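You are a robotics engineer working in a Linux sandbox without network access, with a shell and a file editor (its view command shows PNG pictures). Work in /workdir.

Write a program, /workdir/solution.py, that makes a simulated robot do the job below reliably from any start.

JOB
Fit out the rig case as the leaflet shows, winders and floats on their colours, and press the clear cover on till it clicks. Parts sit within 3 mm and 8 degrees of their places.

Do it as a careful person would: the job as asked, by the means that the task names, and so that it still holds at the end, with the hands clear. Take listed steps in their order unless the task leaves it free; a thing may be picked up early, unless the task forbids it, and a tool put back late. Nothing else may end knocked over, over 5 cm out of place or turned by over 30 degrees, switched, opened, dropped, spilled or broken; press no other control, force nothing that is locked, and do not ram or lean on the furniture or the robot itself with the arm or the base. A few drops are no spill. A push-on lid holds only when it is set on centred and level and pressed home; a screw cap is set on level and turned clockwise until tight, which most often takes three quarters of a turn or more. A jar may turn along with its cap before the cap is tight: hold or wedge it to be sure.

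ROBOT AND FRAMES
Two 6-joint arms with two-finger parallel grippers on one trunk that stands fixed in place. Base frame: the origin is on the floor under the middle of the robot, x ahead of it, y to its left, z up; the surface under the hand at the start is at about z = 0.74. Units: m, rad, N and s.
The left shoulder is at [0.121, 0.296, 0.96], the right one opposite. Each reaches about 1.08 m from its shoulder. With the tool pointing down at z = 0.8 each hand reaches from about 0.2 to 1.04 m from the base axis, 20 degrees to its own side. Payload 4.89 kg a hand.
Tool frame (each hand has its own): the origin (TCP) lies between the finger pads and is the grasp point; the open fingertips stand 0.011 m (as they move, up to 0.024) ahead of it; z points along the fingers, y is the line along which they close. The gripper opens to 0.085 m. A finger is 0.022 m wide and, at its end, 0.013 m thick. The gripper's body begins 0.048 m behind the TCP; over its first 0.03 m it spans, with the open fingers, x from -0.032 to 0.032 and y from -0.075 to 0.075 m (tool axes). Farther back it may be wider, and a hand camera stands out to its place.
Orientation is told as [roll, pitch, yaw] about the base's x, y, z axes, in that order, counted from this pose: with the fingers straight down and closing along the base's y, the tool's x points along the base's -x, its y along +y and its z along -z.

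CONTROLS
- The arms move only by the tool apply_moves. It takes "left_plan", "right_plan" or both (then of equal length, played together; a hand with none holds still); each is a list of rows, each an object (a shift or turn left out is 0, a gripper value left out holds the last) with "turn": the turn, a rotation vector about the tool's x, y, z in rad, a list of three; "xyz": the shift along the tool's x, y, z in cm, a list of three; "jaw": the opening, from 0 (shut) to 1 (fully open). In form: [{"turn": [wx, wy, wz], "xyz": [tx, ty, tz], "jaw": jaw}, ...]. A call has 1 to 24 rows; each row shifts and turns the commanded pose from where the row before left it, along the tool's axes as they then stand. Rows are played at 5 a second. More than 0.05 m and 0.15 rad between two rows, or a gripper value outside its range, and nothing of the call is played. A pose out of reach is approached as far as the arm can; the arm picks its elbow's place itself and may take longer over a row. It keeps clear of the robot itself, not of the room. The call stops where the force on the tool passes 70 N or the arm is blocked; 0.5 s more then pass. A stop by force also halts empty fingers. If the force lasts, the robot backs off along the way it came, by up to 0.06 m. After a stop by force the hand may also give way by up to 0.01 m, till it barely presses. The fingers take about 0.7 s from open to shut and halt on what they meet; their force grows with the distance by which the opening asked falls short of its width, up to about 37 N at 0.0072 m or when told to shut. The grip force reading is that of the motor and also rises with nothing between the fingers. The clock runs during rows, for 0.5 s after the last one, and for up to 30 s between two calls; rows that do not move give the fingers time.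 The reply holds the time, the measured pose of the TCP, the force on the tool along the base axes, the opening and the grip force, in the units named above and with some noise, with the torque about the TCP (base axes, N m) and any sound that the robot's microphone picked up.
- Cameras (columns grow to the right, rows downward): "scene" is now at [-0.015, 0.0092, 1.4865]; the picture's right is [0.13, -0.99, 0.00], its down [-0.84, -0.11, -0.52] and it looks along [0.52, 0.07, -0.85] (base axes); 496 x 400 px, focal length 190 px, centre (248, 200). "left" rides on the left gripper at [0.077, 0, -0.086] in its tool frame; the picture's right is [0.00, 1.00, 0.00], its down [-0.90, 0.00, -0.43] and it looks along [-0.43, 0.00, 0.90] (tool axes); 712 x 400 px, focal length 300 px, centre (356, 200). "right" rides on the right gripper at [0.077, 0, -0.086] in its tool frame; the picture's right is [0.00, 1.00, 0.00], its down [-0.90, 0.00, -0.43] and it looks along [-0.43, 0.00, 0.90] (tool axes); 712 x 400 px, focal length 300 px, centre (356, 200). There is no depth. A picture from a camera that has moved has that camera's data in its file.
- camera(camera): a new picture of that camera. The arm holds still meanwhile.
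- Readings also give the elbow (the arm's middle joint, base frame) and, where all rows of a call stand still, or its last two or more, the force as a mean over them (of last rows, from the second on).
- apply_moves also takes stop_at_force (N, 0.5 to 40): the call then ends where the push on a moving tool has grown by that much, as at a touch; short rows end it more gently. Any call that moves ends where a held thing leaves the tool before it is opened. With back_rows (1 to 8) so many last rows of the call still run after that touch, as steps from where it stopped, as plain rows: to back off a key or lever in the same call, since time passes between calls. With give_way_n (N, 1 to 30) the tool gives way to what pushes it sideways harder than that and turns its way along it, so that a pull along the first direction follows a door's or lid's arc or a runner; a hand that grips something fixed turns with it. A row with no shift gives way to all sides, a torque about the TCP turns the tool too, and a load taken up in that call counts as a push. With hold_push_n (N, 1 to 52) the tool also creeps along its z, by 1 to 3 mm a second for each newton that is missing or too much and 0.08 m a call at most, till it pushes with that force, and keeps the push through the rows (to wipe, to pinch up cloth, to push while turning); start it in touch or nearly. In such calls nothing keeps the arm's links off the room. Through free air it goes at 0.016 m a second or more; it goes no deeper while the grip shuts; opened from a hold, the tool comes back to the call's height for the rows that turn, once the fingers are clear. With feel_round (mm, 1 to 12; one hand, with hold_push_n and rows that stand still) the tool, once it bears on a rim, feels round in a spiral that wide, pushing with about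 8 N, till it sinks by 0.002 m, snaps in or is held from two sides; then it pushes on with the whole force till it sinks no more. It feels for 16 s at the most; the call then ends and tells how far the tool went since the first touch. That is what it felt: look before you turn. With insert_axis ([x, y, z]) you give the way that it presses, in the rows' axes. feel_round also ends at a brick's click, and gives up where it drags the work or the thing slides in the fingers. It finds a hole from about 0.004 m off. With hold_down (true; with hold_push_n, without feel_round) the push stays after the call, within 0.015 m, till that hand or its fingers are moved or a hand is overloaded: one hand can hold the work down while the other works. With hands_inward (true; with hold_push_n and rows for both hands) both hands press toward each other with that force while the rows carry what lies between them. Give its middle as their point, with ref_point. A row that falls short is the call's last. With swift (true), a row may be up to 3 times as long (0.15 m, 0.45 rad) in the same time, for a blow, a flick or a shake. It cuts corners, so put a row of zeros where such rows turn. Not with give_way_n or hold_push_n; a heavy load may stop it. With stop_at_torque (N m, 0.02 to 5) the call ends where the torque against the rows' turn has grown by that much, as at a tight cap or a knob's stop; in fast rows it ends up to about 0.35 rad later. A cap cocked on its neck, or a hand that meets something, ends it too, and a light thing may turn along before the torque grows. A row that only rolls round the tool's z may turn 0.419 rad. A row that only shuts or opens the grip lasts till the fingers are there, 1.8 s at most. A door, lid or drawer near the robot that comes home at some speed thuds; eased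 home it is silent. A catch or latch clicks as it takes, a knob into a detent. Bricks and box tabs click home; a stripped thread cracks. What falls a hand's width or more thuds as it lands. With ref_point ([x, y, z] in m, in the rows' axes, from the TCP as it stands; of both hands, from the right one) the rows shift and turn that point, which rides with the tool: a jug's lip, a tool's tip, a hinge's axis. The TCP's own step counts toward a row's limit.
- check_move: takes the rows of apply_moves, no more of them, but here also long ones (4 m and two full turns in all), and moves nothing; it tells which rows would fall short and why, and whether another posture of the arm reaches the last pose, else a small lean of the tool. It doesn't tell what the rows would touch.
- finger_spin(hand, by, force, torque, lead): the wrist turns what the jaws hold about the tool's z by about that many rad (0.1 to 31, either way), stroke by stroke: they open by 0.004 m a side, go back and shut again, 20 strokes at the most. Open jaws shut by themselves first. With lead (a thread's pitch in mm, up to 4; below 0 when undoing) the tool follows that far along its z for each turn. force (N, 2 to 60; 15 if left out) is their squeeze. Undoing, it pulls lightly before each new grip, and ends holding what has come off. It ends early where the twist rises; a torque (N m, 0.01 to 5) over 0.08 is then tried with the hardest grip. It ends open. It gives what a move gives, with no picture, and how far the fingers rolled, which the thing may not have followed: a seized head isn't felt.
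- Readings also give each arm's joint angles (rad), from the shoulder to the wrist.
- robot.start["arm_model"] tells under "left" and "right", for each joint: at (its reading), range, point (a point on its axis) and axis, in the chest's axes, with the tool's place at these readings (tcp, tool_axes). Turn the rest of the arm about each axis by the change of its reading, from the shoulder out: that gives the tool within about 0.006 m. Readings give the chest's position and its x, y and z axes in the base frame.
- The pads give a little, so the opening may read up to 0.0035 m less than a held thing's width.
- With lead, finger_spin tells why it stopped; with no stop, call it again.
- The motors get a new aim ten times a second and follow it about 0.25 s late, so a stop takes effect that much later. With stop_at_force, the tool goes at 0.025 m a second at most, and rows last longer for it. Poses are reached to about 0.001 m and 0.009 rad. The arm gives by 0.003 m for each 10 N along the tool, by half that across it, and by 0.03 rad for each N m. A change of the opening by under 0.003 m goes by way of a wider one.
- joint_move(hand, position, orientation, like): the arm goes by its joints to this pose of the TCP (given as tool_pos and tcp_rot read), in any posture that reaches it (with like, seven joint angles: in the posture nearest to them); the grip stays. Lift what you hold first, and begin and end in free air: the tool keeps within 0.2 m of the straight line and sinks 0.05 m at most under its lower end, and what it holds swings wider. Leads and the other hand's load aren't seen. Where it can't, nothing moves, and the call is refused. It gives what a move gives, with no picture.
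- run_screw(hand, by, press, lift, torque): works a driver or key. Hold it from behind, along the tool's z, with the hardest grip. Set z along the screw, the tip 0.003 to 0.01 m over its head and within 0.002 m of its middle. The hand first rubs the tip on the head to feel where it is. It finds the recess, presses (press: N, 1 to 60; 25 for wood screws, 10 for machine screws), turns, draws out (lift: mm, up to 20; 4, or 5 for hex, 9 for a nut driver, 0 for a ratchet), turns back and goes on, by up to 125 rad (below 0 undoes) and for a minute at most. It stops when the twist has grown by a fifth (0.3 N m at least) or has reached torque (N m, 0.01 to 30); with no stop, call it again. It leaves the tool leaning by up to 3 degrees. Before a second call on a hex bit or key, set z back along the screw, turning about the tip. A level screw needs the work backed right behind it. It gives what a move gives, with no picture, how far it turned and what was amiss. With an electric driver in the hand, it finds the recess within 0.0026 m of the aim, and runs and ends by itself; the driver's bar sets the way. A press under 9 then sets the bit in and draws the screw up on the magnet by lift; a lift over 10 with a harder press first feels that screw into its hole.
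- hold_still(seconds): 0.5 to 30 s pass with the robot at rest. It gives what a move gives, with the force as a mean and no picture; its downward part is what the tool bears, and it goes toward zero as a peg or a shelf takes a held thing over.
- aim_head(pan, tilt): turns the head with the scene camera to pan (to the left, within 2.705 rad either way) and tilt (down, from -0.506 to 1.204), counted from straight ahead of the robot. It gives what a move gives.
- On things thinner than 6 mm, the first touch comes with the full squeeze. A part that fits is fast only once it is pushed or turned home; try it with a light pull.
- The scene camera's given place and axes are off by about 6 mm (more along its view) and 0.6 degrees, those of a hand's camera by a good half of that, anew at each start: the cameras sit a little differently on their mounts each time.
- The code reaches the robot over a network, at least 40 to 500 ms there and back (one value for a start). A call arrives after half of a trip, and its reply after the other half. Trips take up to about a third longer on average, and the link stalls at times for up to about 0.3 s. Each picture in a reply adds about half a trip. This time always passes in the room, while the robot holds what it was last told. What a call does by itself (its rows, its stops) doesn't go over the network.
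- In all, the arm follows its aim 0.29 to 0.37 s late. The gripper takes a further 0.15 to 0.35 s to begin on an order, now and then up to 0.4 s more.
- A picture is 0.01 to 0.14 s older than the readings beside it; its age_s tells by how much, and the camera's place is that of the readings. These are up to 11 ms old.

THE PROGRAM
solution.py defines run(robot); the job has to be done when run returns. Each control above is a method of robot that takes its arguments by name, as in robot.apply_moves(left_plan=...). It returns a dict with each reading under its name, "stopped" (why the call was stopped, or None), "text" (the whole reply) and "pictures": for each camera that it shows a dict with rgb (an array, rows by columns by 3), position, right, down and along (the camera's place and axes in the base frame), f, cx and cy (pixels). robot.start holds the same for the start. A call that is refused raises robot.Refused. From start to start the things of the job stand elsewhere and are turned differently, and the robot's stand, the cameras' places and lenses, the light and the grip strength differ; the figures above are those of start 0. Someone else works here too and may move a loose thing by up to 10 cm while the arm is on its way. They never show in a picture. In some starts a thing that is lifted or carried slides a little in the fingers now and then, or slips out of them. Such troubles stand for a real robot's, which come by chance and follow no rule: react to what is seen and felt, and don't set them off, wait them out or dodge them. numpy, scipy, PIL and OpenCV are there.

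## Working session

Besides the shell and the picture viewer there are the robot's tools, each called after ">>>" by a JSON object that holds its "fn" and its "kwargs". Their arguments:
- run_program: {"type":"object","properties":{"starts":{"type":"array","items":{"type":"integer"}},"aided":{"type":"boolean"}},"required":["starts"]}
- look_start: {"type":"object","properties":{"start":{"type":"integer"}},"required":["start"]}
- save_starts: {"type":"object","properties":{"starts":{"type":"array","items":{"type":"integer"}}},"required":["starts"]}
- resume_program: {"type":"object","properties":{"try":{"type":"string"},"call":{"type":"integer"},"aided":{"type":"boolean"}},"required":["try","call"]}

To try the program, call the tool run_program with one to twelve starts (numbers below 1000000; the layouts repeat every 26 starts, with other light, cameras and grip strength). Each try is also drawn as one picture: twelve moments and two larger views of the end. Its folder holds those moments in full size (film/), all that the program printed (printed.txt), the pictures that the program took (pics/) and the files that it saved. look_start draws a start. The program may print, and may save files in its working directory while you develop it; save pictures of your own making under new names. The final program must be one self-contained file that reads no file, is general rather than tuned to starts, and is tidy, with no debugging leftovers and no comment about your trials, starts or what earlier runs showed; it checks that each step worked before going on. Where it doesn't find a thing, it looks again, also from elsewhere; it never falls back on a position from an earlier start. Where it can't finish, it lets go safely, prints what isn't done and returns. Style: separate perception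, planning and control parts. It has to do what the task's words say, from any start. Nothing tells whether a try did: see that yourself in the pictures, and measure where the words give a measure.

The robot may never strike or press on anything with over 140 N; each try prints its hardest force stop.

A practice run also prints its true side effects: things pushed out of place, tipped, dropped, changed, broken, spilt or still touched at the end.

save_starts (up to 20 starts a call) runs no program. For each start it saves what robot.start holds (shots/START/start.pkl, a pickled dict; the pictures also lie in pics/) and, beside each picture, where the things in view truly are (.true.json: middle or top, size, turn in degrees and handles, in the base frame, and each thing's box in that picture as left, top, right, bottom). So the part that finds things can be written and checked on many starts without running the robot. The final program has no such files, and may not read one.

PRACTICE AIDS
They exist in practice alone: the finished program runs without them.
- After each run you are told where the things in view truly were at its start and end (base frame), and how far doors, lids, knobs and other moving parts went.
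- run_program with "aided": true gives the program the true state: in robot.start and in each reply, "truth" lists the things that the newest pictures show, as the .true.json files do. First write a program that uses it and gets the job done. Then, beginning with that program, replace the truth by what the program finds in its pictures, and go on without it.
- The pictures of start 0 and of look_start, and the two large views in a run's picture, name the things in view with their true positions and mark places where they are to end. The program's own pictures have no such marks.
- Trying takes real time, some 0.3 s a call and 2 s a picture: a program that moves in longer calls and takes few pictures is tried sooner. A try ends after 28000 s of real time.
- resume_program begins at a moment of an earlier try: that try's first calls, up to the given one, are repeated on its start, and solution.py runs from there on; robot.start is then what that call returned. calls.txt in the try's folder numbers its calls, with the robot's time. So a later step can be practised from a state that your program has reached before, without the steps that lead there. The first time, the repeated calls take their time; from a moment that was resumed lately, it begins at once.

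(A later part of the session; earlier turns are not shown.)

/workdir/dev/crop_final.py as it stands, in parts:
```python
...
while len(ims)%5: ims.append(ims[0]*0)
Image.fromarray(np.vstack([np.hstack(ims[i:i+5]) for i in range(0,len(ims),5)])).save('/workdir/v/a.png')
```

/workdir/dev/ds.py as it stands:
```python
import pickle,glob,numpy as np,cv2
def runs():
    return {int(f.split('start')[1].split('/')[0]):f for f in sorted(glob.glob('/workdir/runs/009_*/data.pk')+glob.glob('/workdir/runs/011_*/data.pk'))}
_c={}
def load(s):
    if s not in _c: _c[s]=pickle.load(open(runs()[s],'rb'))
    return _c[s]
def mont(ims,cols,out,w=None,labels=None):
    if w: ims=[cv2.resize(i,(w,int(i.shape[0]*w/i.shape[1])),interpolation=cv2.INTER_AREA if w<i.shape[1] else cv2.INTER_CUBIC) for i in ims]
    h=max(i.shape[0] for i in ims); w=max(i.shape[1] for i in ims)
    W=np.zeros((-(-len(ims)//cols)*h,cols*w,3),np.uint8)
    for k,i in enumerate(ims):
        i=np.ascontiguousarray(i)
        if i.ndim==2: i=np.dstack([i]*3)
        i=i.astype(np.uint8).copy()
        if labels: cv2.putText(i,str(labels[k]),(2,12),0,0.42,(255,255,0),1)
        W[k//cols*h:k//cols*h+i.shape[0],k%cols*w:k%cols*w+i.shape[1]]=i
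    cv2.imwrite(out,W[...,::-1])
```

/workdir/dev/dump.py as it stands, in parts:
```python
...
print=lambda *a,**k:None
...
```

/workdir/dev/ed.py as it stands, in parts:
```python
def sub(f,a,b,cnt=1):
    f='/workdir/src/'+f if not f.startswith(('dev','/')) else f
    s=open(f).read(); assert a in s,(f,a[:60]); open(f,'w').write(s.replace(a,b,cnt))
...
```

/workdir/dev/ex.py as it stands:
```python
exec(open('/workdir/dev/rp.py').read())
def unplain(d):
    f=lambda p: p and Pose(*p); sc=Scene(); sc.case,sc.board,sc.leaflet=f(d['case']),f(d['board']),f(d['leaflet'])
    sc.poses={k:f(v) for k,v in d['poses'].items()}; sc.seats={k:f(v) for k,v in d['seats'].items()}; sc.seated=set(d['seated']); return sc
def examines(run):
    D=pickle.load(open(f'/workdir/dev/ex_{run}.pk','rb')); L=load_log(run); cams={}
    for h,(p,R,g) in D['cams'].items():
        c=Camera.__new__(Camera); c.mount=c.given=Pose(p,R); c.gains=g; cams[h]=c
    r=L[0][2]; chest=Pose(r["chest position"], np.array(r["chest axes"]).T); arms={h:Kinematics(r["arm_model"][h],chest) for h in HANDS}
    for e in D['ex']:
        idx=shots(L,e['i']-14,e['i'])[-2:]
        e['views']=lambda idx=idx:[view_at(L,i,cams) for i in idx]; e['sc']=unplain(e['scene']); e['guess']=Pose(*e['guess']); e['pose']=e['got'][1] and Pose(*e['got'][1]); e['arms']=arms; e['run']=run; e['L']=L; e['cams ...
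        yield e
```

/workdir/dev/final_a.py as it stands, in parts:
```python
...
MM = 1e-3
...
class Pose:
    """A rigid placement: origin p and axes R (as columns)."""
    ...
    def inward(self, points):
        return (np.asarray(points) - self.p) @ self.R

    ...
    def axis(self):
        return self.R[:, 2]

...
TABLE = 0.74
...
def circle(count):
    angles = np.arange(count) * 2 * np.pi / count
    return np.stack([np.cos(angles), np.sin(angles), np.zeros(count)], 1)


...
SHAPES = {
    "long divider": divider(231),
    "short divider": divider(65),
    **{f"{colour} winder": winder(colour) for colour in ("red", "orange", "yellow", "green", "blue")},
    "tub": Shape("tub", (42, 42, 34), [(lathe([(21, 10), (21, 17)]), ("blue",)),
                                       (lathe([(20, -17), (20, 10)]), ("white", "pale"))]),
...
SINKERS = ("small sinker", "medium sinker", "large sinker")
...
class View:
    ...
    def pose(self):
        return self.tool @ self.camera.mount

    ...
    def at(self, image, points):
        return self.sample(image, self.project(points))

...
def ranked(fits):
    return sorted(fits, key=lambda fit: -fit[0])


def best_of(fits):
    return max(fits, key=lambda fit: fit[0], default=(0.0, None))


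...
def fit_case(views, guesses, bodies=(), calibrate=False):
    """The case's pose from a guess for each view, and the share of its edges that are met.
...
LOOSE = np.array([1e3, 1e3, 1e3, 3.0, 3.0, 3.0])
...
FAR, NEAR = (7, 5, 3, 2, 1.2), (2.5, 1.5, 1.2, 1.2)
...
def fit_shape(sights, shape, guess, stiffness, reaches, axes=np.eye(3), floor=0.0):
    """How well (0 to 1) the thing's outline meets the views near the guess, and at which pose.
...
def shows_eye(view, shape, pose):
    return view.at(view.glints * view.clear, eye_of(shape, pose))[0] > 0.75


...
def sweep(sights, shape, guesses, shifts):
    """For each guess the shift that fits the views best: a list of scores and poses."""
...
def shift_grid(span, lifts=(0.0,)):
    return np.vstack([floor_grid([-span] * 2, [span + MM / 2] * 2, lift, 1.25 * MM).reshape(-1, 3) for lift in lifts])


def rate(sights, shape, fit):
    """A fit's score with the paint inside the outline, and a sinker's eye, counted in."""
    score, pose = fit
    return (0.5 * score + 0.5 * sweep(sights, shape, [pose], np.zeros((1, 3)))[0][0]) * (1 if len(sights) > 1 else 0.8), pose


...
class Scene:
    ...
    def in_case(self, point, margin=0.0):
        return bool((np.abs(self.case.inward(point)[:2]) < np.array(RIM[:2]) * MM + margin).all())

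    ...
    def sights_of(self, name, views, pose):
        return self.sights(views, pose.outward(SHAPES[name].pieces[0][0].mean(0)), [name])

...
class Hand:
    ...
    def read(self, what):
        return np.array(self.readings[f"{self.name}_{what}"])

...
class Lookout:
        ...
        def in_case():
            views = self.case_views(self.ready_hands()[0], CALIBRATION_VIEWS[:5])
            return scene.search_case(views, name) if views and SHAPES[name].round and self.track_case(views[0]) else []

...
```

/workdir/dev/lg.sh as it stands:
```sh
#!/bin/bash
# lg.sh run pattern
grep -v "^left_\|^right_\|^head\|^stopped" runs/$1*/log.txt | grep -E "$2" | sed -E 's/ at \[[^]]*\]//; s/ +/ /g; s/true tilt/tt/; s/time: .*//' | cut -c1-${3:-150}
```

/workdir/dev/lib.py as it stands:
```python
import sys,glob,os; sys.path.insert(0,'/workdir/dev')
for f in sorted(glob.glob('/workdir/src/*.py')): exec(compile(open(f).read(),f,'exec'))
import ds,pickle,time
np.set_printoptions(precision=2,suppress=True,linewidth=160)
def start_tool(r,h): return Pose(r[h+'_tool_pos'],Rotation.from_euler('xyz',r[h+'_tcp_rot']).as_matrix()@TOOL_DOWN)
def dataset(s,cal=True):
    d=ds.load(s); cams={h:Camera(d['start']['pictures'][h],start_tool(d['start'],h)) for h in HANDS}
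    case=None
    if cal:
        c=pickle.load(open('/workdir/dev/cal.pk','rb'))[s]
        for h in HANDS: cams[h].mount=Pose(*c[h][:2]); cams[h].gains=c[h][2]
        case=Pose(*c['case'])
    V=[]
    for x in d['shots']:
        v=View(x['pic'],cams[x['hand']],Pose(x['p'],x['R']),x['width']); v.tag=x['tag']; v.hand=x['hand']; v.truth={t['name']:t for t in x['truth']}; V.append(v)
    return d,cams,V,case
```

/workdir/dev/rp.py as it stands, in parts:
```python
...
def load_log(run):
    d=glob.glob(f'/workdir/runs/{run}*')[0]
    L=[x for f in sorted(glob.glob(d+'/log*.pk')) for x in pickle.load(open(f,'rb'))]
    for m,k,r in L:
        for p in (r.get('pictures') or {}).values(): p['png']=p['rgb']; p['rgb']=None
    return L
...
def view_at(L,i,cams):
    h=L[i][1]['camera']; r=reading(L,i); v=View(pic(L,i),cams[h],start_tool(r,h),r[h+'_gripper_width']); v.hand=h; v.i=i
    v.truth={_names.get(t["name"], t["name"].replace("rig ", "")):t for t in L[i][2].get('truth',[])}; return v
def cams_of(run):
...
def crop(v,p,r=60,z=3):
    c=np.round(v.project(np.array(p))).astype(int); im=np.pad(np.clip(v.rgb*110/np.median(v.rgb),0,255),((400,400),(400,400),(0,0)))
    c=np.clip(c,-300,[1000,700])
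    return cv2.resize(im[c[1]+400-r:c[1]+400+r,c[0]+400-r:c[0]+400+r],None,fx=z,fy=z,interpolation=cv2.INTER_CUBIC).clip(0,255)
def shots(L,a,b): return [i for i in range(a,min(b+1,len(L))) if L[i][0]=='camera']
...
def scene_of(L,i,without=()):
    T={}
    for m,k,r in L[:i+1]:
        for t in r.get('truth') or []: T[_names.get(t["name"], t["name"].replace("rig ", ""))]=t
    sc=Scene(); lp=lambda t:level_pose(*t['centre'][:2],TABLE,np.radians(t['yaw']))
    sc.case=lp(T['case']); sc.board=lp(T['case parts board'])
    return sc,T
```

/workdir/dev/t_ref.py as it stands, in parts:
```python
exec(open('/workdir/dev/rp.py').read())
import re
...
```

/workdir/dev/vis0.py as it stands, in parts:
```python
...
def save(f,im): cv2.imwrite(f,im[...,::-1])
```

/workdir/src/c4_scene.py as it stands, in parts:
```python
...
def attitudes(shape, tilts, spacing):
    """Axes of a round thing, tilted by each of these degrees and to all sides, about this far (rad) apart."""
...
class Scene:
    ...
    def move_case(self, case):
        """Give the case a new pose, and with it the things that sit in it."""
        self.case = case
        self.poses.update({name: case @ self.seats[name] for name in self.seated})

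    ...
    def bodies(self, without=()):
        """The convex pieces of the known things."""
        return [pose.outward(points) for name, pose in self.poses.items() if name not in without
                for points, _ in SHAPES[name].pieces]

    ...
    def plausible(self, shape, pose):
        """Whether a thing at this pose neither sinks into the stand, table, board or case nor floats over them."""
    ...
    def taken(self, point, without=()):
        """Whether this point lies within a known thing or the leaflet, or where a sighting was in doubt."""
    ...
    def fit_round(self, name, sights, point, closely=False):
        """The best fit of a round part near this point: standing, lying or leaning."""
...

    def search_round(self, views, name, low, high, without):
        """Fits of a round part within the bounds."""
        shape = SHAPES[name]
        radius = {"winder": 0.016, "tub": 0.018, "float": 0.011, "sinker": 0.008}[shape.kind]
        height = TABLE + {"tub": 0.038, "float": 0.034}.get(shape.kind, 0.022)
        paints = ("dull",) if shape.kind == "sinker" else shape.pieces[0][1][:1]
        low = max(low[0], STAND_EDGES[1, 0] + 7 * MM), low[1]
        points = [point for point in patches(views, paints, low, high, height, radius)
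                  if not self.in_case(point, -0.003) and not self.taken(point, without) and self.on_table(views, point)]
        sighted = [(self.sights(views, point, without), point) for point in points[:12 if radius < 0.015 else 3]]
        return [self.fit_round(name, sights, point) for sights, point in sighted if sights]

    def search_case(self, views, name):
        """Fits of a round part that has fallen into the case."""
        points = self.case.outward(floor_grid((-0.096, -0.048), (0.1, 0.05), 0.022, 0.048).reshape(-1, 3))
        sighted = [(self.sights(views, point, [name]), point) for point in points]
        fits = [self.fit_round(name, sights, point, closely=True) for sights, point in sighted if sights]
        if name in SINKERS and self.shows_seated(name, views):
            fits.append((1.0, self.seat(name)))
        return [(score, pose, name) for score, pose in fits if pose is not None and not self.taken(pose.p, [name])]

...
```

```bash
cd /workdir && cat > dev/t_case.py <<'EOF'
# t_case.py RUN:upto:name ... : the last five pictures, cropped round the true place of the thing
exec(open('/workdir/dev/rp.py').read())
from PIL import Image
rows=[]
for a in sys.argv[1:]:
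    run,upto,name=a.split(':'); upto=int(upto); L=load_log(run); cams=cams_of(run); sc,T=scene_of(L,upto+30)
    p=np.array(T[name]['centre']); print(a,(sc.case.inward(p)*1000).round(),T[name]['tilt'])
    ims=[]
    for i in shots(L,0,upto)[-5:]:
        im=np.ascontiguousarray(crop(view_at(L,i,cams),p,60,2)).astype(np.uint8); cv2.putText(im,str(i),(2,14),0,0.5,(255,255,0)); ims.append(im)
    rows.append(np.hstack(ims))
Image.fromarray(np.vstack(rows)).save('/workdir/v/a.png')
EOF
python3 dev/t_case.py "037_start348:304:green winder" "037_start354:214:red winder" "037_start349:394:blue winder" 2>&1 | tail -5; dev/lg.sh 037_start349 "large sinker" 130 | sed -n 5,22p
```

```text
037_start348:304:green winder [-87. -56.  46.] 128
037_start354:214:red winder [-80.  43.  31.] 90
037_start349:394:blue winder [58. 64. 32.] 91
 [875] confirm large sinker 0.51 tilt 0.0 yaw 4.3 | err [ 0.2 0.6 -0. ] tt 0 yaw 176.0
 [879] gripped large sinker 0.00 tilt 0.0 yaw -54.4 | err [-0.2 0.6 -0. ] tt 0 yaw 176.0
 [882] DROP path large sinker
 [884] lost large sinker 0.00 tilt 179.3 yaw 108.8 | err [23.6 14.2 83.1] tt 60 yaw -130.0
large sinker: dropped for practice
 [891] examine large sinker none
 [900] sighted large sinker 0.21 tilt 90.0 yaw 173.5 | err [ 99.9 -88.5 -44. ] tt 60 yaw -130.0
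 [900] sighted large sinker 0.20 tilt 90.0 yaw 64.1 | err [ 80.5 -37.2 -44. ] tt 60 yaw -130.0
 [900] sighted large sinker 0.12 tilt 90.0 yaw -95.9 | err [ 1.9 145.6 -44. ] tt 60 yaw -130.0
 [920] sighted large sinker 0.36 tilt 0.0 yaw 1.7 | err [ 53.2 -354.1 -33. ] tt 60 yaw -130.0
 [926] examine large sinker 0.34 tilt 90.0 yaw 89.5 | err [ 54.5 -348.5 -44. ] tt 60 yaw -130.0
 [926] sighted large sinker 0.25 tilt 90.0 yaw 88.5 | err [-170.6 -93.9 -44. ] tt 60 yaw -130.0
 [926] sighted large sinker 0.24 tilt 90.0 yaw 104.1 | err [-124.9 217.5 -44. ] tt 60 yaw -130.0
 [944] sighted large sinker 0.25 tilt 90.0 yaw -178.2 | err [-140. 144.6 -44. ] tt 60 yaw -130.0
 [944] sighted large sinker 0.24 tilt 0.0 yaw -21.7 | err [-128.8 404. -33. ] tt 60 yaw -130.0
 [944] sighted large sinker 0.21 tilt 90.0 yaw -98.5 | err [-126.4 360.6 -44. ] tt 60 yaw -130.0
 eye large sinker [False, False, False, False, False]
 [959] sighted large sinker 0.41 tilt 11.3 yaw -114.9 | err [-48.1 -26.9 -15.9] tt 60 yaw -130.0
```

View /workdir/v/a.png

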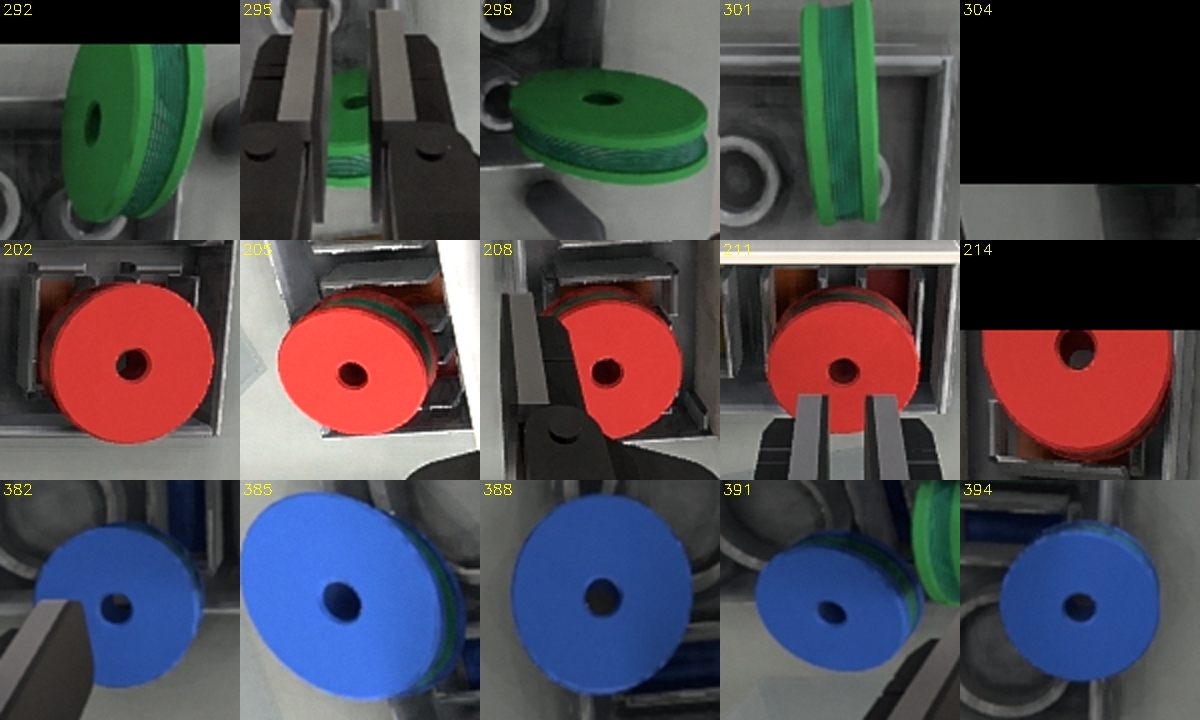

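```bash
cd /workdir && cat src/e1_terrain.py; sed -n 1,200p src/b2_shapes.py | sed -n 1,81p; cat /tmp/d34*.txt /tmp/d354.txt
```

```text
# ---------------------------------------------------------------- planning: free room

HAND_BODY = np.array([((-32, -45, -100), (32, 45, -48)), ((-52, -17, -116), (-30, 17, -79)),
                      ((30, -16, -116), (97, 16, -82)), ((-36, -36, -200), (36, 36, -100))]) * MM
WRIST_RADIUS = 0.07


def box_surface(low, high, spacing):
    lines = [np.linspace(a, b, int(np.ceil((b - a) / spacing)) + 1) for a, b in zip(low, high)]
    points = np.stack(np.meshgrid(*lines), -1).reshape(-1, 3)
    return points[(np.isclose(points, low) | np.isclose(points, high)).any(1)]


@functools.cache
def hand_surface(opening_mm):
    """Points (tool frame) all over the hand at this opening."""
    fingers = finger_boxes(opening_mm * MM)
    return np.vstack([box_surface(*box, (3 if box[1, 2] > -0.02 else 6) * MM) for box in fingers]
                     + [box_surface(*box, 9 * MM) for box in HAND_BODY])


def hand_corners(opening):
    return np.vstack([box_corners(*box) for box in (*finger_boxes(opening), *HAND_BODY)])


def leaflet_bodies(leaflet):
    """Convex bodies round the leaning leaflet, and round the room beside and behind it, which is not looked at."""
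    bodies = []
    for share in np.arange(0, 1, 0.02) if leaflet is not None else ():
        left, right = (LEAFLET_WIDTH / 2 + (0.008 if share < limit else 0.8) for limit in (0.9, 0.3))
        bodies.append(leaflet.outward(box_corners((-left, share * LEAFLET_DEPTH - 0.003, 0),
                                                  (right, LEAFLET_DEPTH + 0.1, (share + 0.02) * LEAFLET_HEIGHT))))
    return bodies


def obstacles(scene, without):
    """Convex bodies round all that is known to stand on the table."""
    bodies = [*map(scene.case.outward, CASE_BODIES), *map(scene.board.outward, BOARD_BODIES), *scene.bodies(without)]
    if "cover" in scene.poses and "cover" not in without:
        bodies.append(scene.poses["cover"].outward(COVER_BLOCK))
    return bodies + leaflet_bodies(scene.leaflet)


class Terrain:
    """How high things stand on the table, in mm on a 1 mm grid, widened by each of the margins."""

    CORNER, CELLS = np.array([-0.1, -0.9]), (1800, 1400)
    MARGINS = (1, 2, 3, 5, 8)

    def __init__(self, bodies):
        heights = np.zeros(self.CELLS, np.uint8)
        for corners in sorted(bodies, key=lambda corners: corners[:, 2].max()):
            hull = cv2.convexHull(np.round((corners[:, :2] - self.CORNER) / MM).astype(np.int32))
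            cv2.fillConvexPoly(heights, hull, int(np.clip((corners[:, 2].max() - TABLE) / MM + 0.5, 0, 255)))
        self.heights = heights
        self.widened = [cv2.dilate(heights, cv2.getStructuringElement(cv2.MORPH_ELLIPSE, (2 * margin + 1,) * 2))
                        for margin in self.MARGINS]
        self.coarse = cv2.dilate(heights, np.ones((2 * int(WRIST_RADIUS / MM),) * 2, np.uint8))

    def cells(self, grid, points):
        columns, rows = np.moveaxis(np.round((points[..., :2] - self.CORNER) / MM).astype(int), -1, 0)
        return grid[rows.clip(0, self.CELLS[0] - 1), columns.clip(0, self.CELLS[1] - 1)]

    def level(self, heights, points):
        return TABLE + MM * self.cells(heights, points)

    def room(self, points):
        """The widest margin (mm) by which the points keep clear, when lowered to their place."""
        points = points[points[:, 2] < self.level(self.widened[-1], points) + 0.8 * MM]
        room = 0
        for margin, heights in zip(self.MARGINS, self.widened):
            if (points[:, 2] < self.level(heights, points) + 0.8 * MM).any():
                break
            room = margin
        return room

    def lift_over(self, points):
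        """How much higher the points have to be to pass well over everything."""
        return (self.level(self.coarse, points) + 0.02 - points[:, 2]).max()

    def gaps(self, height):
        """For each cell, how far (mm) it is to the nearest thing that stands higher than this."""
        return cv2.distanceTransform((TABLE + MM * self.heights <= height).astype(np.uint8), cv2.DIST_L2, 5)

    def clears_wrist(self, joints):
        """For rows of joint points: whether forearm and wrist stay over everything."""
        points = np.concatenate([joints[:, 3:], (joints[:, 2:3] + joints[:, 3:4]) / 2], 1)
        return (points[..., 2] - WRIST_RADIUS > self.level(self.coarse, points)).all(1)


def lathe(profile):
    """Points on the rings of a profile of (radius, height) in mm."""
    return np.vstack([radius * circle(40) + [0, 0, height] for radius, height in profile]) * MM


def block(length, width, low, high, x=0.0, y=0.0):
    return box_corners((x - length / 2, y - width / 2, low), (x + length / 2, y + width / 2, high)) * MM


def ring(radius, top, x, y):
    return lathe([(radius, 0), (radius, top)]) + [x * MM, y * MM, 0]


def pocket(x, y, floor):
    return [block(23, 40, 0, floor + 18, x, y), block(17, 54, 0, floor + 12, x, y)]


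class Shape:
    """A thing's form round its middle: convex pieces, each with the paints that it shows.

    Round things have their axis along z, long ones their length along x."""

    def __init__(self, kind, size, pieces):
        self.kind, self.pieces = kind, pieces
        self.size = np.array(size) * MM
        self.points = np.vstack([points for points, _ in pieces])
        self.reach = np.linalg.norm(self.points, axis=1).max()
        self.round = kind in ("winder", "tub", "sinker", "float")

    def depth(self, axes):
        """How far it reaches below its middle when turned like this."""
        return -(self.points @ axes[2]).min()


def winder(colour):
    profile = [(25.2, -8), (26, -7.2), (26, 7.2), (25.2, 8)]
    return Shape("winder", (52, 52, 16), [(lathe(profile), (colour, "line"))])


def sinker(diameter):
    radius, half = diameter / 2, 11 + diameter / 2
    profile = [(radius - 1, -half), (radius, 1 - half), (radius, half - 14), (2.5, half - 5)]
    return Shape("sinker", (diameter, diameter, 2 * half), [(lathe(profile), ("lead",))])


def bobber(colour):
    body = [(3, -13), (9, -7.5), (12.4, 1), (12.4, 9), (9, 17.5), (3, 22)]
    return Shape("float", (25, 25, 54), [(lathe(body), (colour,)),
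                                         (lathe([(2.5, -27), (2.5, -13)]), ("black",)),
                                         (lathe([(1.5, 22), (1.5, 27)]), ("black",))])


def cover():
    bar = np.vstack([block(88.5, 12, 30.5, 40.5), block(85.5, 15, 30.5, 40.5), block(85.5, 12, 29, 42)])
    posts = [block(10, 13, 16, 29, x) for x in (-38.5, 38.5)]
    return Shape("cover", (247, 151, 84), [(piece, ("black",)) for piece in (bar, *posts)])


def divider(length):
    return Shape("divider", (length, 4, 42), [(block(length, 4, -21, 21), ("white", "pale"))])


SHAPES = {
    "long divider": divider(231),
    "short divider": divider(65),
    **{f"{colour} winder": winder(colour) for colour in ("red", "orange", "yellow", "green", "blue")},
    "tub": Shape("tub", (42, 42, 34), [(lathe([(21, 10), (21, 17)]), ("blue",)),
                                       (lathe([(20, -17), (20, 10)]), ("white", "pale"))]),
    "small sinker": sinker(14),
    "medium sinker": sinker(18),
    "large sinker": sinker(22),
    "orange float": bobber("orange"),
    "white float": bobber("white"),
    "cover": cover(),
}
BOARD = Shape("board", (340, 280, 9), [(block(340, 280, 0, 9), ("wood",))])
BOARD_TOP = TABLE + 9 * MM
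HOLDERS = {"long divider": (0.0, 0.02, 0.03), "short divider": (-0.07, -0.105, 0.03)}
LEAFLET_WIDTH, LEAFLET_DEPTH, LEAFLET_HEIGHT = 0.42, 0.19, 0.265cat: /tmp/d354.txt: No such file or directory
```

```bash
cd /workdir && cat > dev/t_case2.py <<'EOF'
# t_case2.py RUN:after:name ... : the first close views that show the thing after this call
exec(open('/workdir/dev/rp.py').read())
from PIL import Image
ims=[]
for a in sys.argv[1:]:
    run,after,name=a.split(':'); after=int(after); L=load_log(run); cams=cams_of(run); sc,T=scene_of(L,after+40)
    p=np.array(T[name]['centre']); print(a,(sc.case.inward(p)*1000).round(),T[name]['tilt'])
    V=[view_at(L,i,cams) for i in shots(L,after,after+60)]
    V=sorted((v for v in V if v.at(v.clear,p+0.02*circle(8)).mean()>0.95),key=lambda v:np.linalg.norm(v.pose.p-p))[:2]
    for v in V:
        im=np.ascontiguousarray(crop(v,p,100,1.5)).astype(np.uint8); cv2.putText(im,f'{run[-3:]} {name} {v.i}',(2,14),0,0.5,(255,255,0)); ims.append(im)
while len(ims)%4: ims.append(ims[0]*0)
Image.fromarray(np.vstack([np.hstack(ims[i:i+4]) for i in range(0,len(ims),4)])).save('/workdir/v/a.png')
EOF
python3 dev/t_case2.py "037_start347:349:tub" "037_start347:451:small sinker" "037_start347:924:white float" "037_start349:1036:white float" "037_start354:1271:medium sinker" "037_start354:1424:orange float" "037_start349:884:large sinker" 2>&1 | tail -8
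```

```text
037_start347:349:tub [84. 34. 30.] 114
037_start347:451:small sinker [-93. -14.  12.] 90
037_start347:924:white float [ 57. -18.  18.] 90
037_start349:1036:white float [-96. 100.  13.] 90
037_start354:1271:medium sinker [-55. -12.  14.] 90
037_start354:1424:orange float [ -1. -16.  26.] 43
037_start349:884:large sinker [-38.   8.  55.] 60
```

View /workdir/v/a.png

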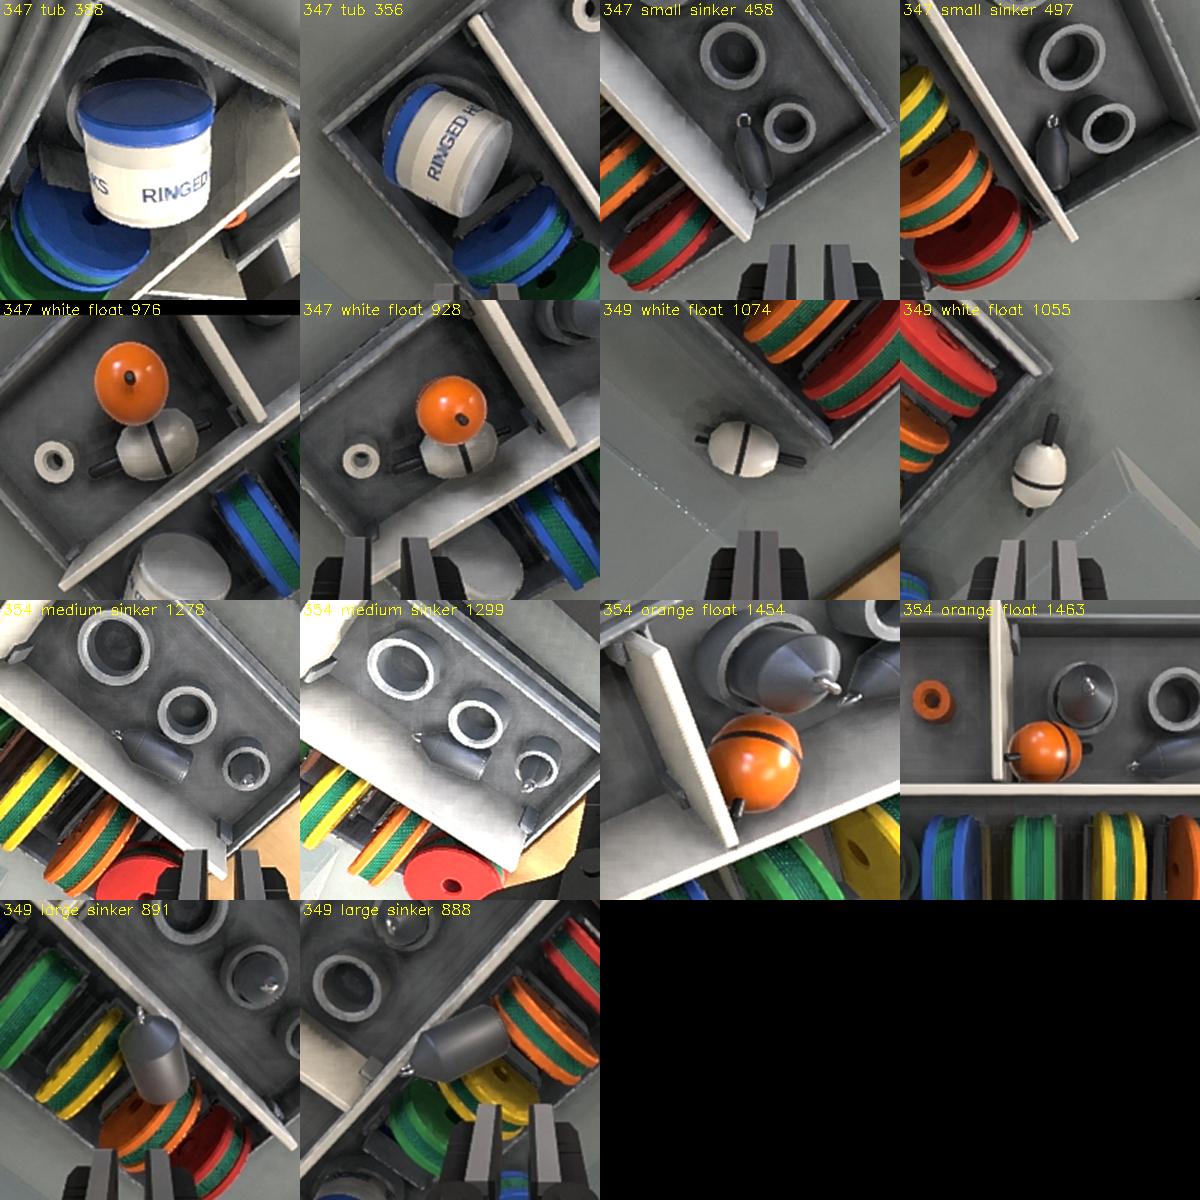

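```bash
cd /workdir && sed -n 1,49p src/b3_places.py; sed -n 60,186p src/c1_camera.py; cat /tmp/d34*.txt /tmp/d354.txt; ps aux | grep dump.py | head -3 | cut -c1-150
```

```text
BOARD_BODIES = ([BOARD.points] + [body for x in (-110, -55, 0, 55, 110) for body in pocket(x, 95, 9)]
                + [ring(8.5, 24, x, -40) for x in (-65, 130)]
                + [ring(radius, 17.5, x, -40) for x, radius in ((-130, 13.5), (0, 11.5), (65, 15.5))]
                + [block(10, 14, 0, 26, x, y) for x, y in ((-97, -105), (-43, -105), (-98, 20), (98, 20))])
CASE_FLOOR = 5
CASE_BLOCK = block(247, 151, 0, 23)
CASE_BODIES = ([block(247, 151, 0, CASE_FLOOR)]
               + [block(6.5, 151, 0, 23, x=x) for x in (-120.2, 120.2)]
               + [block(247, 6.5, 0, 23, y=y) for y in (-72.2, 72.2)]
               + [block(8, 11, 0, 23, x=x) for x in (-113, 113)]
               + [block(11, 8, 0, 23, 18, y) for y in (-65, -7)]
               + [body for x, y in POCKETS for body in pocket(x, y, CASE_FLOOR)]
               + [ring(radius, top, x, y) for x, y, top, radius in RINGS])
COVER_BLOCK = block(247, 151, -42, 20)
COVER_LEDGE = 12
WINDER_COLOURS = ("red", "orange", "yellow", "green", "blue")
FLOAT_COLOURS = ("orange", "white")
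SINKERS = ("small sinker", "medium sinker", "large sinker")

# How far each kind goes down into its holder, and how far short of the bottom the fingers must leave it.
SEAT_DEPTH = {"divider": 17.7 * MM, "winder": 17.4 * MM, "tub": 12.5 * MM, "sinker": 16.5 * MM,
              "float": 14.5 * MM, "cover": 10.7 * MM}
SHORT_FALL = {"small sinker": 7.5 * MM, "medium sinker": 3.5 * MM}


def upright(shape):
    """The axes of a thing that stands as it does in the case."""
    return turn([0, np.pi / 2, 0]) if shape.kind == "winder" else np.eye(3)


def bulk(name):
    """Points round all of a thing, also where it is clear."""
    return np.vstack([COVER_BLOCK, SHAPES[name].points]) if name == "cover" else SHAPES[name].points


def seats(pocket_colours, post_colours):
    """Each thing's place in the case, given the colours of the pockets and posts in their order."""
    spots = {"long divider": (0, 0), "short divider": (18, -35.5), "tub": TUB_RING[:2], "cover": (0, 0),
             **dict(zip(SINKERS, CUPS[:, :2])),
             **{f"{colour} winder": spot for colour, spot in zip(pocket_colours, POCKETS)},
             **{f"{colour} float": spot for colour, spot in zip(post_colours, POSTS[:, :2])}}
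    places = {}
    for name, spot in spots.items():
        shape = SHAPES[name]
        axes = yawed(np.pi / 2) if name == "short divider" else upright(shape)
        height = shape.size[2] / 2 + COVER_LEDGE * MM if name == "cover" else shape.depth(axes) + CASE_FLOOR * MM
        places[name] = Pose([*np.multiply(spot, MM), height], axes)
    return places
        self.mount = self.given
        self.gains = np.ones(3, np.float32)


class View:
    """One picture of a hand camera, with the pose and opening of the hand that took it."""

    def __init__(self, picture, camera, tool, opening):
        self.raw = np.asarray(picture["rgb"])
        self.focal = picture["f"]
        self.middle = np.array([picture["cx"], picture["cy"]]) - 0.5
        self.camera, self.tool, self.opening = camera, tool, opening
        self.maps = {}

    @property
    def pose(self):
        return self.tool @ self.camera.mount

    def rgb(self):
        return self.raw.astype(np.float32) * self.camera.gains

    def brightness(self):
        return np.log(self.raw.max(2).astype(np.float32) + 10)

    def tones(self):
        """Red and blue against green (as logarithms), and brightness against the work surface."""
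        smooth = cv2.GaussianBlur(self.rgb, (0, 0), 0.7) + 4
        red, blue = (cv2.GaussianBlur(np.log(smooth[..., k] / smooth[..., 1]), (0, 0), 0.6) for k in (0, 2))
        value = smooth.max(2)
        table = (PAINTS["table"](red, blue, 1) * self.clear > 0.3)
        surface = table | (PAINTS["wood"](red, blue, 1) * self.clear > 0.5)
        level = np.median(value[surface] if surface.mean() > 0.03 else value[self.clear > 0])
        if table.mean() > 0.08:
            tint = np.clip(np.median(greenness(red, blue)[table]) - TABLE_GREENNESS, -0.015, 0.02)
            red, blue = red + 0.77 * tint, blue + 0.64 * tint
        return red, blue, value / level

    def glints(self):
        """How strongly (0 to 1) a small bright spot shines at or next to each pixel."""
        spots = np.minimum(*(cv2.morphologyEx(self.brightness, cv2.MORPH_TOPHAT, np.ones(line))
                             for line in ((1, 9), (9, 1))))
        return np.clip(cv2.GaussianBlur(cv2.dilate(spots, np.ones((5, 5))), (0, 0), 1) / 0.5, 0, 1)

    def edges(self):
        """How clearly an edge runs through each pixel: cosine and sine of twice its normal's angle."""
        smooth = cv2.GaussianBlur(np.log(self.rgb + 12), (0, 0), 0.7)
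        x, y = (cv2.Sobel(smooth, -1, *order) / 8 for order in ((1, 0), (0, 1)))
        doubled = (x * x - y * y).sum(2), 2 * (x * y).sum(2)
        return [cv2.GaussianBlur(part / (np.hypot(*doubled) + EDGE_STEP ** 2), (0, 0), 0.8) for part in doubled]

    def paint(self, *names):
        """How well (0 to 1) each pixel matches one of these paints."""
        if names not in self.maps:
            self.maps = dict(list(self.maps.items())[-2:])
            self.maps[names] = np.minimum(sum(PAINTS[name](*self.tones) for name in names), 1)
        return self.maps[names]

    def clear(self):
        """1 where the picture isn't taken up by the hand's own fingers or by the robot's stand."""
        fingers = [self.tool.outward(box_corners(*box)) for box in finger_boxes(self.opening)]
        rays = (floor_grid((0, 0), self.raw.shape[1::-1], 1, 1) - [*self.middle, 0]) / [self.focal, self.focal, 1]
        ahead = (rays @ (np.cross(STAND_EDGES - self.pose.p, [0, 1, 0]) @ self.pose.R).T > 0).all(2)
        return (1 - self.covered(fingers, 4)) * ahead

    def covered(self, bodies, margin):
        """1 in and round the outlines of convex bodies, each given by its corner points."""
        mask = np.zeros(self.raw.shape[:2], np.float32)
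        for corners in bodies:
            outline = cv2.convexHull(np.round(self.project(corners)).astype(np.int32))
            cv2.fillConvexPoly(mask, outline, 1)
        return cv2.dilate(mask, np.ones((2 * margin + 1,) * 2, np.uint8))

    def project(self, points):
        local = self.pose.inward(points)
        return self.focal * local[..., :2] / np.maximum(local[..., 2:], 0.01) + self.middle

    def sample(self, image, pixels):
        """The image's values at the pixels; 0 outside of it."""
        form = pixels.shape[:-1] + image.shape[2:]
        if pixels.size == 0:
            return np.zeros(form, np.float32)
        grid = pixels.astype(np.float32).reshape(-1, *pixels.shape[-2:])
        return cv2.remap(image, grid, None, cv2.INTER_LINEAR).reshape(form)

    def at(self, image, points):
        return self.sample(image, self.project(points))

    def slopes(self, points, normals):
        """How far each point's pixel moves along its normal for a shift of the point."""
        pose = self.pose
        local = pose.inward(points)
        along = -(normals * local[:, :2]).sum(1) / local[:, 2]
        return (np.column_stack([normals, along]) * self.focal / local[:, 2:]) @ pose.R.T


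def floor_grid(low, high, height, step):
    """Points of a level grid, indexed by y and x."""
    x, y = np.meshgrid(np.arange(low[0], high[0], step), np.arange(low[1], high[1], step))
    return np.stack([x, y, np.full_like(x, height)], -1)


def best_offsets(strength, offsets, reach, merit=1.0):
    """Place, index and height of each row's best peak, preferring those near the middle."""
    peaks = np.zeros(strength.shape, bool)
    peaks[:, 1:-1] = (strength[:, 1:-1] >= strength[:, :-2]) & (strength[:, 1:-1] > strength[:, 2:])
    nearness = np.exp(-0.5 * (offsets / (0.8 * reach)) ** 2)
    best = (peaks * np.sqrt(np.maximum(strength, 0)) * merit * nearness).argmax(1)
    index = np.arange(len(best)), best.clip(1, len(offsets) - 2)
    before, peak, after = (strength[index[0], index[1] + k] for k in (-1, 0, 1))
    between = np.clip((before - after) / np.minimum(2 * (before - 2 * peak + after), -1e-6), -1, 1)
    return offsets[best] + between * (offsets[1] - offsets[0]), index, peak * peaks[index]


def robust_step(jacobian, misses, scale, stiffness, strain):
    """Gauss-Newton step on the misses, with springs of this stiffness against the strain."""
    step = np.zeros(jacobian.shape[1])
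    for _ in range(4):
        weighted = jacobian.T / (1 + ((misses - jacobian @ step) / scale) ** 2)
        step = np.linalg.solve(weighted @ jacobian + np.diag(stiffness),
                               weighted @ misses - stiffness * strain)
    return step
agent    24453  0.0  0.0   4320  2620 ?        S    02:49   0:00 grep dump.pycat: /tmp/d354.txt: No such file or directory
```

```bash
cd /workdir && rm -rf dev/src_035 && cp -r src dev/src_035 && cat dev/lib.py | head -20; cat dev/ed.py; for i in $(seq 1 55); do pgrep -f dev/dump.py >/dev/null || break; sleep 10; done; cat /tmp/d34*.txt /tmp/d354.txt
```

```text
import sys,glob,os; sys.path.insert(0,'/workdir/dev')
for f in sorted(glob.glob('/workdir/src/*.py')): exec(compile(open(f).read(),f,'exec'))
import ds,pickle,time
np.set_printoptions(precision=2,suppress=True,linewidth=160)
def start_tool(r,h): return Pose(r[h+'_tool_pos'],Rotation.from_euler('xyz',r[h+'_tcp_rot']).as_matrix()@TOOL_DOWN)
def dataset(s,cal=True):
    d=ds.load(s); cams={h:Camera(d['start']['pictures'][h],start_tool(d['start'],h)) for h in HANDS}
    case=None
    if cal:
        c=pickle.load(open('/workdir/dev/cal.pk','rb'))[s]
        for h in HANDS: cams[h].mount=Pose(*c[h][:2]); cams[h].gains=c[h][2]
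        case=Pose(*c['case'])
    V=[]
    for x in d['shots']:
        v=View(x['pic'],cams[x['hand']],Pose(x['p'],x['R']),x['width']); v.tag=x['tag']; v.hand=x['hand']; v.truth={t['name']:t for t in x['truth']}; V.append(v)
    return d,cams,V,case
def sub(f,a,b,cnt=1):
    f='/workdir/src/'+f if not f.startswith(('dev','/')) else f
    s=open(f).read(); assert a in s,(f,a[:60]); open(f,'w').write(s.replace(a,b,cnt))
def between(f,a,b,new):
    f='/workdir/src/'+f
    s=open(f).read(); i=s.index(a); j=s.index(b,i) if b else len(s); open(f,'w').write(s[:i]+new+s[j:])
037_start348 42 1776 of 1779
```

```bash
cd /workdir && cat > /tmp/e2.py <<'EOF'
exec(open('/workdir/dev/ed.py').read())
sub('c4_scene.py','''    def search_round(self, views, name, low, high, without):''','''    def fit_tumbled(self, name, sights, point):
        """The best fit of a round part that has come to rest anyhow in or on the case, near this point."""
        shape, starts = SHAPES[name], []

        def possible(pose):
            eyes = [shows_eye(view, shape, pose) for view, _ in sights] if name in SINKERS else [True]
            return self.plausible(shape, pose) and not self.taken(pose.p, [name]) and np.mean(eyes) > 0.6

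        for height in (0.018, 0.038, 0.058):
            guesses = [Pose([*point[:2], TABLE + height], axes) for axes in attitudes(shape, range(0, 181, 18), 0.33)]
            starts += sweep(sights, shape, guesses, shift_grid(0.025, np.arange(-9, 10, 2) * MM))
        starts = itertools.islice((pose for _, pose in ranked(starts) if possible(pose)), 5)
        fits = [fit_shape(sights, shape, pose, LOOSE, FAR[2:] + (1.2,)) for pose in starts]
        return best_of(rate(sights, shape, fit) for fit in fits if possible(fit[1]))

    def search_round(self, views, name, low, high, without):''')
EOF
python3 /tmp/e2.py
cat > dev/t_tumb.py <<'EOF'
# t_tumb.py RUN:upto:name ... : the case search on the five views that end at this call
exec(open('/workdir/dev/ex.py').read())
for a in sys.argv[1:]:
    run,upto,name=a.split(':'); run='037_start'+run; upto=int(upto)
    E=list(examines(run)); e=[e for e in E if e['i']<=upto][-1]; L=e['L']; sc=e['sc']; sc.poses.pop(name,None)
    V=[view_at(L,i,e['cams']) for i in shots(L,0,upto)[-5:]]
    s2,T=scene_of(L,upto); true=np.array(T[name]['centre'])
    sc.move_case(fit_case(V[:1],[s2.case],sc.bodies())[0])
    t=time.process_time(); fits=ranked(sc.search_case(V,name))
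    print(a,(sc.case.inward(true)*1000).round(),T[name]['tilt'],'%.0f s'%(time.process_time()-t),[(round(float(s),2),round(np.linalg.norm(p.p-true)*1000),round(np.degrees(np.arccos(p.axis[2])))) for s,p,_ in fits[:4]],flush=True)
EOF
for r in 347 348 349 354; do echo == $r; grep -B1 -A1 "^   eye .*\[[A-Za-z]*, [A-Za-z]*, [A-Za-z]*, [A-Za-z]*, [A-Za-z]*\]" runs/037_start$r/log.txt | grep sighted | cut -c1-42; done;  dev/lg.sh 037_start347 "white float" 110 | sed -n 5,22p;  dev/lg.sh 037_start354 "orange float" 110 | sed -n 5,14p; for i in $(seq 1 50); do pgrep -f dev/dump.py >/dev/null || break; sleep 10; done; cat /tmp/d34*.txt /tmp/d354.txt
```

```text
== 347
  [800] sighted small sinker 0.44 at [ 316
  [1040] sighted small sinker 0.51 at [ 32
  [1203] sighted small sinker 0.53 at [ 32
== 348
== 349
  [959] sighted large sinker 0.41 at [ 300
  [1227] sighted large sinker 0.41 at [ 32
  [1324] sighted large sinker 0.43 at [ 32
  [1442] sighted large sinker 0.41 at [ 32
== 354
  [1358] sighted medium sinker 0.48 at [25
  [1572] sighted medium sinker 0.41 at [24
  [1680] sighted medium sinker 0.40 at [24
  [1880] sighted medium sinker 0.43 at [24
  [1976] sighted medium sinker 0.40 at [25
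 [922] DROP path white float
 [924] lost white float 0.00 tilt 177.3 yaw 128.2 | err [-17.8 -23.8 123.2] tt 90 yaw 156.0
white float: dropped for practice
 [931] examine white float 0.25 tilt 90.0 yaw -119.0 | err [ 0.7 -0.4 -0.6] tt 90 yaw 156.0
 [942] sighted white float 0.20 tilt 90.0 yaw -61.9 | err [-142.1 -171.7 -5.6] tt 90 yaw 156.0
 [942] sighted white float 0.19 tilt 90.0 yaw 42.5 | err [-141.6 -110.6 -5.6] tt 90 yaw 156.0
 [942] sighted white float 0.18 tilt 90.0 yaw -131.1 | err [-141.7 -31.2 -5.6] tt 90 yaw 156.0
 [957] sighted white float 0.34 tilt 90.0 yaw -109.4 | err [-1.9 -1.3 -0.6] tt 90 yaw 156.0
 [963] examine white float 0.45 tilt 148.6 yaw 85.5 | err [-4.7 5.6 14.1] tt 90 yaw 156.0
white float: the fingers can't get at it
 [1064] examine white float 0.41 tilt 148.6 yaw 80.3 | err [-4.2 5.8 14.1] tt 90 yaw 156.0
 [1073] sighted white float 0.16 tilt 90.0 yaw -25.1 | err [-142.6 -75.2 -5.6] tt 90 yaw 156.0
 [1073] sighted white float 0.15 tilt 90.0 yaw 129.6 | err [-105.8 -46.5 -5.6] tt 90 yaw 156.0
 [1073] sighted white float 0.14 tilt 90.0 yaw 110.4 | err [-105.9 -6.4 -5.6] tt 90 yaw 156.0
 [1088] sighted white float 0.35 tilt 90.0 yaw 64.5 | err [-2. -1. -0.6] tt 90 yaw 156.0
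 [1094] examine white float 0.42 tilt 149.6 yaw 93.4 | err [-4.2 5.4 14.3] tt 90 yaw 156.0
 [1094] sighted white float 0.32 tilt 90.0 yaw -96.9 | err [-1.3 -1.9 -0.6] tt 90 yaw 156.0
 [1094] sighted white float 0.27 tilt 90.0 yaw 65.9 | err [-0.4 -1.3 -0.6] tt 90 yaw 156.0
 [1422] DROP path orange float
 [1424] lost orange float 0.00 tilt 177.8 yaw 91.3 | err [ -2.8 5.1 113.4] tt 43 yaw -153.0
orange float: dropped for practice
 [1431] examine orange float 0.65 tilt 159.2 yaw -84.4 | err [ 0. -1.8 7.7] tt 43 yaw -153.0
orange float: the fingers can't get at it
 [1692] examine orange float 0.66 tilt 159.2 yaw -91.5 | err [ 0.3 -1.8 7.7] tt 43 yaw -153.0
orange float: the fingers can't get at it
 [1994] examine orange float 0.66 tilt 156.8 yaw -68.5 | err [ 0.1 -2.7 7.5] tt 43 yaw -154.0
orange float: the fingers can't get at it
Not in place: medium sinker, orange float, cover
037_start347 83 1619 of 1622
037_start348 42 1776 of 1779
037_start354 57 2004 of 2007
```

```bash
cd /workdir && cat > /tmp/e3.py <<'EOF'
exec(open('/workdir/dev/ed.py').read())
sub('c4_scene.py','''        fits = [self.fit_round(name, sights, point, closely=True) for sights, point in sighted if sights]
''','''        fits = [self.fit_tumbled(name, sights, point) for sights, point in sighted if sights]
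''')
EOF
python3 /tmp/e3.py; timeout 570 python3 dev/t_tumb.py "348:304:green winder" "354:214:red winder" "347:800:small sinker" "347:957:white float" "354:1358:medium sinker"; cat /tmp/d349.txt
```

```text
348:304:green winder [-88. -56.  46.] 128 71 s [(0.79, 1, 86), (0.24, 126, 89), (0.2, 135, 92), (0.18, 199, 9)]
354:214:red winder [-80.  44.  31.] 90 72 s [(0.77, 1, 1), (0.53, 9, 43), (0.27, 26, 91), (0.23, 41, 87)]
   eye small sinker [False, False, False, False, False]
347:800:small sinker [-93. -15.  12.] 90 100 s [(0.41, 1, 80), (0.35, 31, 164), (0.34, 46, 115), (0.34, 83, 35)]
347:957:white float [ 57. -18.  18.] 90 101 s [(0.34, 9, 95), (0.24, 12, 126), (0.21, 28, 115), (0.16, 151, 175)]
   eye medium sinker [False, False, False, False, False]
354:1358:medium sinker [-56. -12.  14.] 90 83 s [(0.38, 1, 72), (0.34, 48, 106), (0.3, 42, 115), (0.29, 52, 106)]
037_start349 50 1479 of 1482
```

```bash
cd /workdir && cat > dev/t_tumb2.py <<'EOF'
# t_tumb2.py RUN...: close fits of things that truly lie in the case, and of guesses in the case where nothing is
exec(open('/workdir/dev/ex.py').read())
for run in sys.argv[1:]:
    seen=collections.Counter() if (collections:=__import__('collections')) else 0
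    for e in examines('037_start'+run):
        sc,name,g=e['sc'],e['name'],e['guess']
        if not SHAPES[name].round or not sc.in_case(g.p,0.012) or not e['truth']: continue
        true=np.array(e['truth']['centre']); there=np.linalg.norm((true-g.p)[:2])<0.04
        seen[name,there]+=1
        if seen[name,there]>3: continue
        V=e['views'](); S=sc.sights_of(name,V,g)
        if not S: continue
        f=lambda s,p: 'none' if p is None else '%.2f %2.0fmm t%3.0f'%(s,np.linalg.norm(p.p-true)*1000,np.degrees(np.arccos(p.axis[2])))
        t=time.process_time(); new=sc.fit_tumbled(name,S,g.p)
        print(run,e['i'],name,'there' if there else 'NOT','tt',e['truth']['tilt'],'| old',f(e['got'][0],e['pose']),'| new',f(*new),'%.0fs'%(time.process_time()-t),flush=True)
EOF
python3 dev/t_tumb2.py 347 348 > /tmp/a.txt 2>&1 & python3 dev/t_tumb2.py 349 354 > /tmp/b.txt 2>&1; wait; cat /tmp/a.txt /tmp/b.txt
```

```text
347 241 yellow winder there tt 0 | old 0.73  1mm t 90 | new 0.52 28mm t 72 1s
347 280 green winder there tt 0 | old 0.69  1mm t 91 | new 0.68  1mm t 91 2s
347 356 tub there tt 114 | old 0.56  4mm t123 | new 0.62  1mm t116 3s
347 362 tub there tt 114 | old 0.61  2mm t115 | new 0.61  2mm t115 3s
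347 382 tub there tt 114 | old 0.70  2mm t115 | new 0.70  2mm t115 2s
347 458 small sinker there tt 90 | old none | new 0.44  1mm t 85 2s
347 497 small sinker NOT tt 90 | old 0.27 111mm t 90 | new 0.35 87mm t118 2s
347 541 small sinker there tt 90 | old none | new 0.37  3mm t 98 3s
347 547 small sinker NOT tt 90 | old none | new none 3s
347 553 small sinker there tt 90 | old 0.46  1mm t 90 | new 0.44  6mm t 95 2s
347 644 small sinker NOT tt 90 | old none | new none 2s
347 931 white float there tt 90 | old 0.25  1mm t 90 | new 0.29  9mm t 18 2s
347 963 white float there tt 90 | old 0.45 16mm t149 | new 0.46  7mm t 33 2s
347 1064 white float there tt 90 | old 0.41 16mm t149 | new 0.38  3mm t 99 2s
348 280 green winder NOT tt 128 | old 0.00 55mm t 92 | new 0.17 27mm t 92 1s
348 546 medium sinker there tt 55 | old 0.57  1mm t 54 | new 0.48  1mm t 58 2s
348 1489 orange float NOT tt 90 | old 0.03 109mm t  2 | new 0.22 135mm t115 2s
348 1631 small sinker there tt 0 | old 0.60  0mm t  0 | new 0.41  6mm t  9 2s
348 1692 green winder there tt 90 | old 0.80  1mm t  1 | new 0.81  1mm t  1 1s
348 1708 green winder there tt 90 | old 0.20  6mm t 29 | new 0.76  1mm t  1 1s
348 1738 green winder there tt 90 | old 0.75  1mm t 27 | new 0.81  0mm t  0 1s
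349 368 blue winder NOT tt 91 | old 0.13 47mm t 87 | new 0.23 34mm t 75 1s
349 891 large sinker there tt 60 | old none | new none 3s
349 965 large sinker NOT tt 60 | old none | new 0.46 60mm t 19 2s
349 971 large sinker NOT tt 60 | old none | new 0.47 60mm t 19 2s
349 977 large sinker NOT tt 60 | old none | new 0.39 60mm t 92 2s
349 1043 white float NOT tt 90 | old 0.07 61mm t  1 | new 0.12 58mm t111 2s
349 1267 orange winder there tt 4 | old 0.62  2mm t 84 | new 0.61  1mm t 93 1s
354 190 red winder there tt 90 | old 0.20 28mm t 95 | new 0.82  1mm t  1 1s
354 1278 medium sinker there tt 90 | old none | new 0.36 47mm t 71 2s
354 1364 medium sinker NOT tt 90 | old none | new 0.42 53mm t 53 2s
354 1370 medium sinker NOT tt 90 | old none | new 0.41 79mm t137 2s
354 1376 medium sinker there tt 90 | old none | new 0.38  5mm t119 2s
354 1431 orange float there tt 43 | old 0.65  8mm t159 | new 0.57  5mm t176 2s
354 1578 medium sinker there tt 90 | old none | new 0.37 12mm t114 2s
354 1692 orange float there tt 43 | old 0.66  8mm t159 | new 0.57  3mm t 19 2s
354 1759 red winder there tt 92 | old 0.75  1mm t  5 | new 0.80  1mm t  2 1s
354 1994 orange float there tt 43 | old 0.66  8mm t157 | new 0.67  5mm t175 2s
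```

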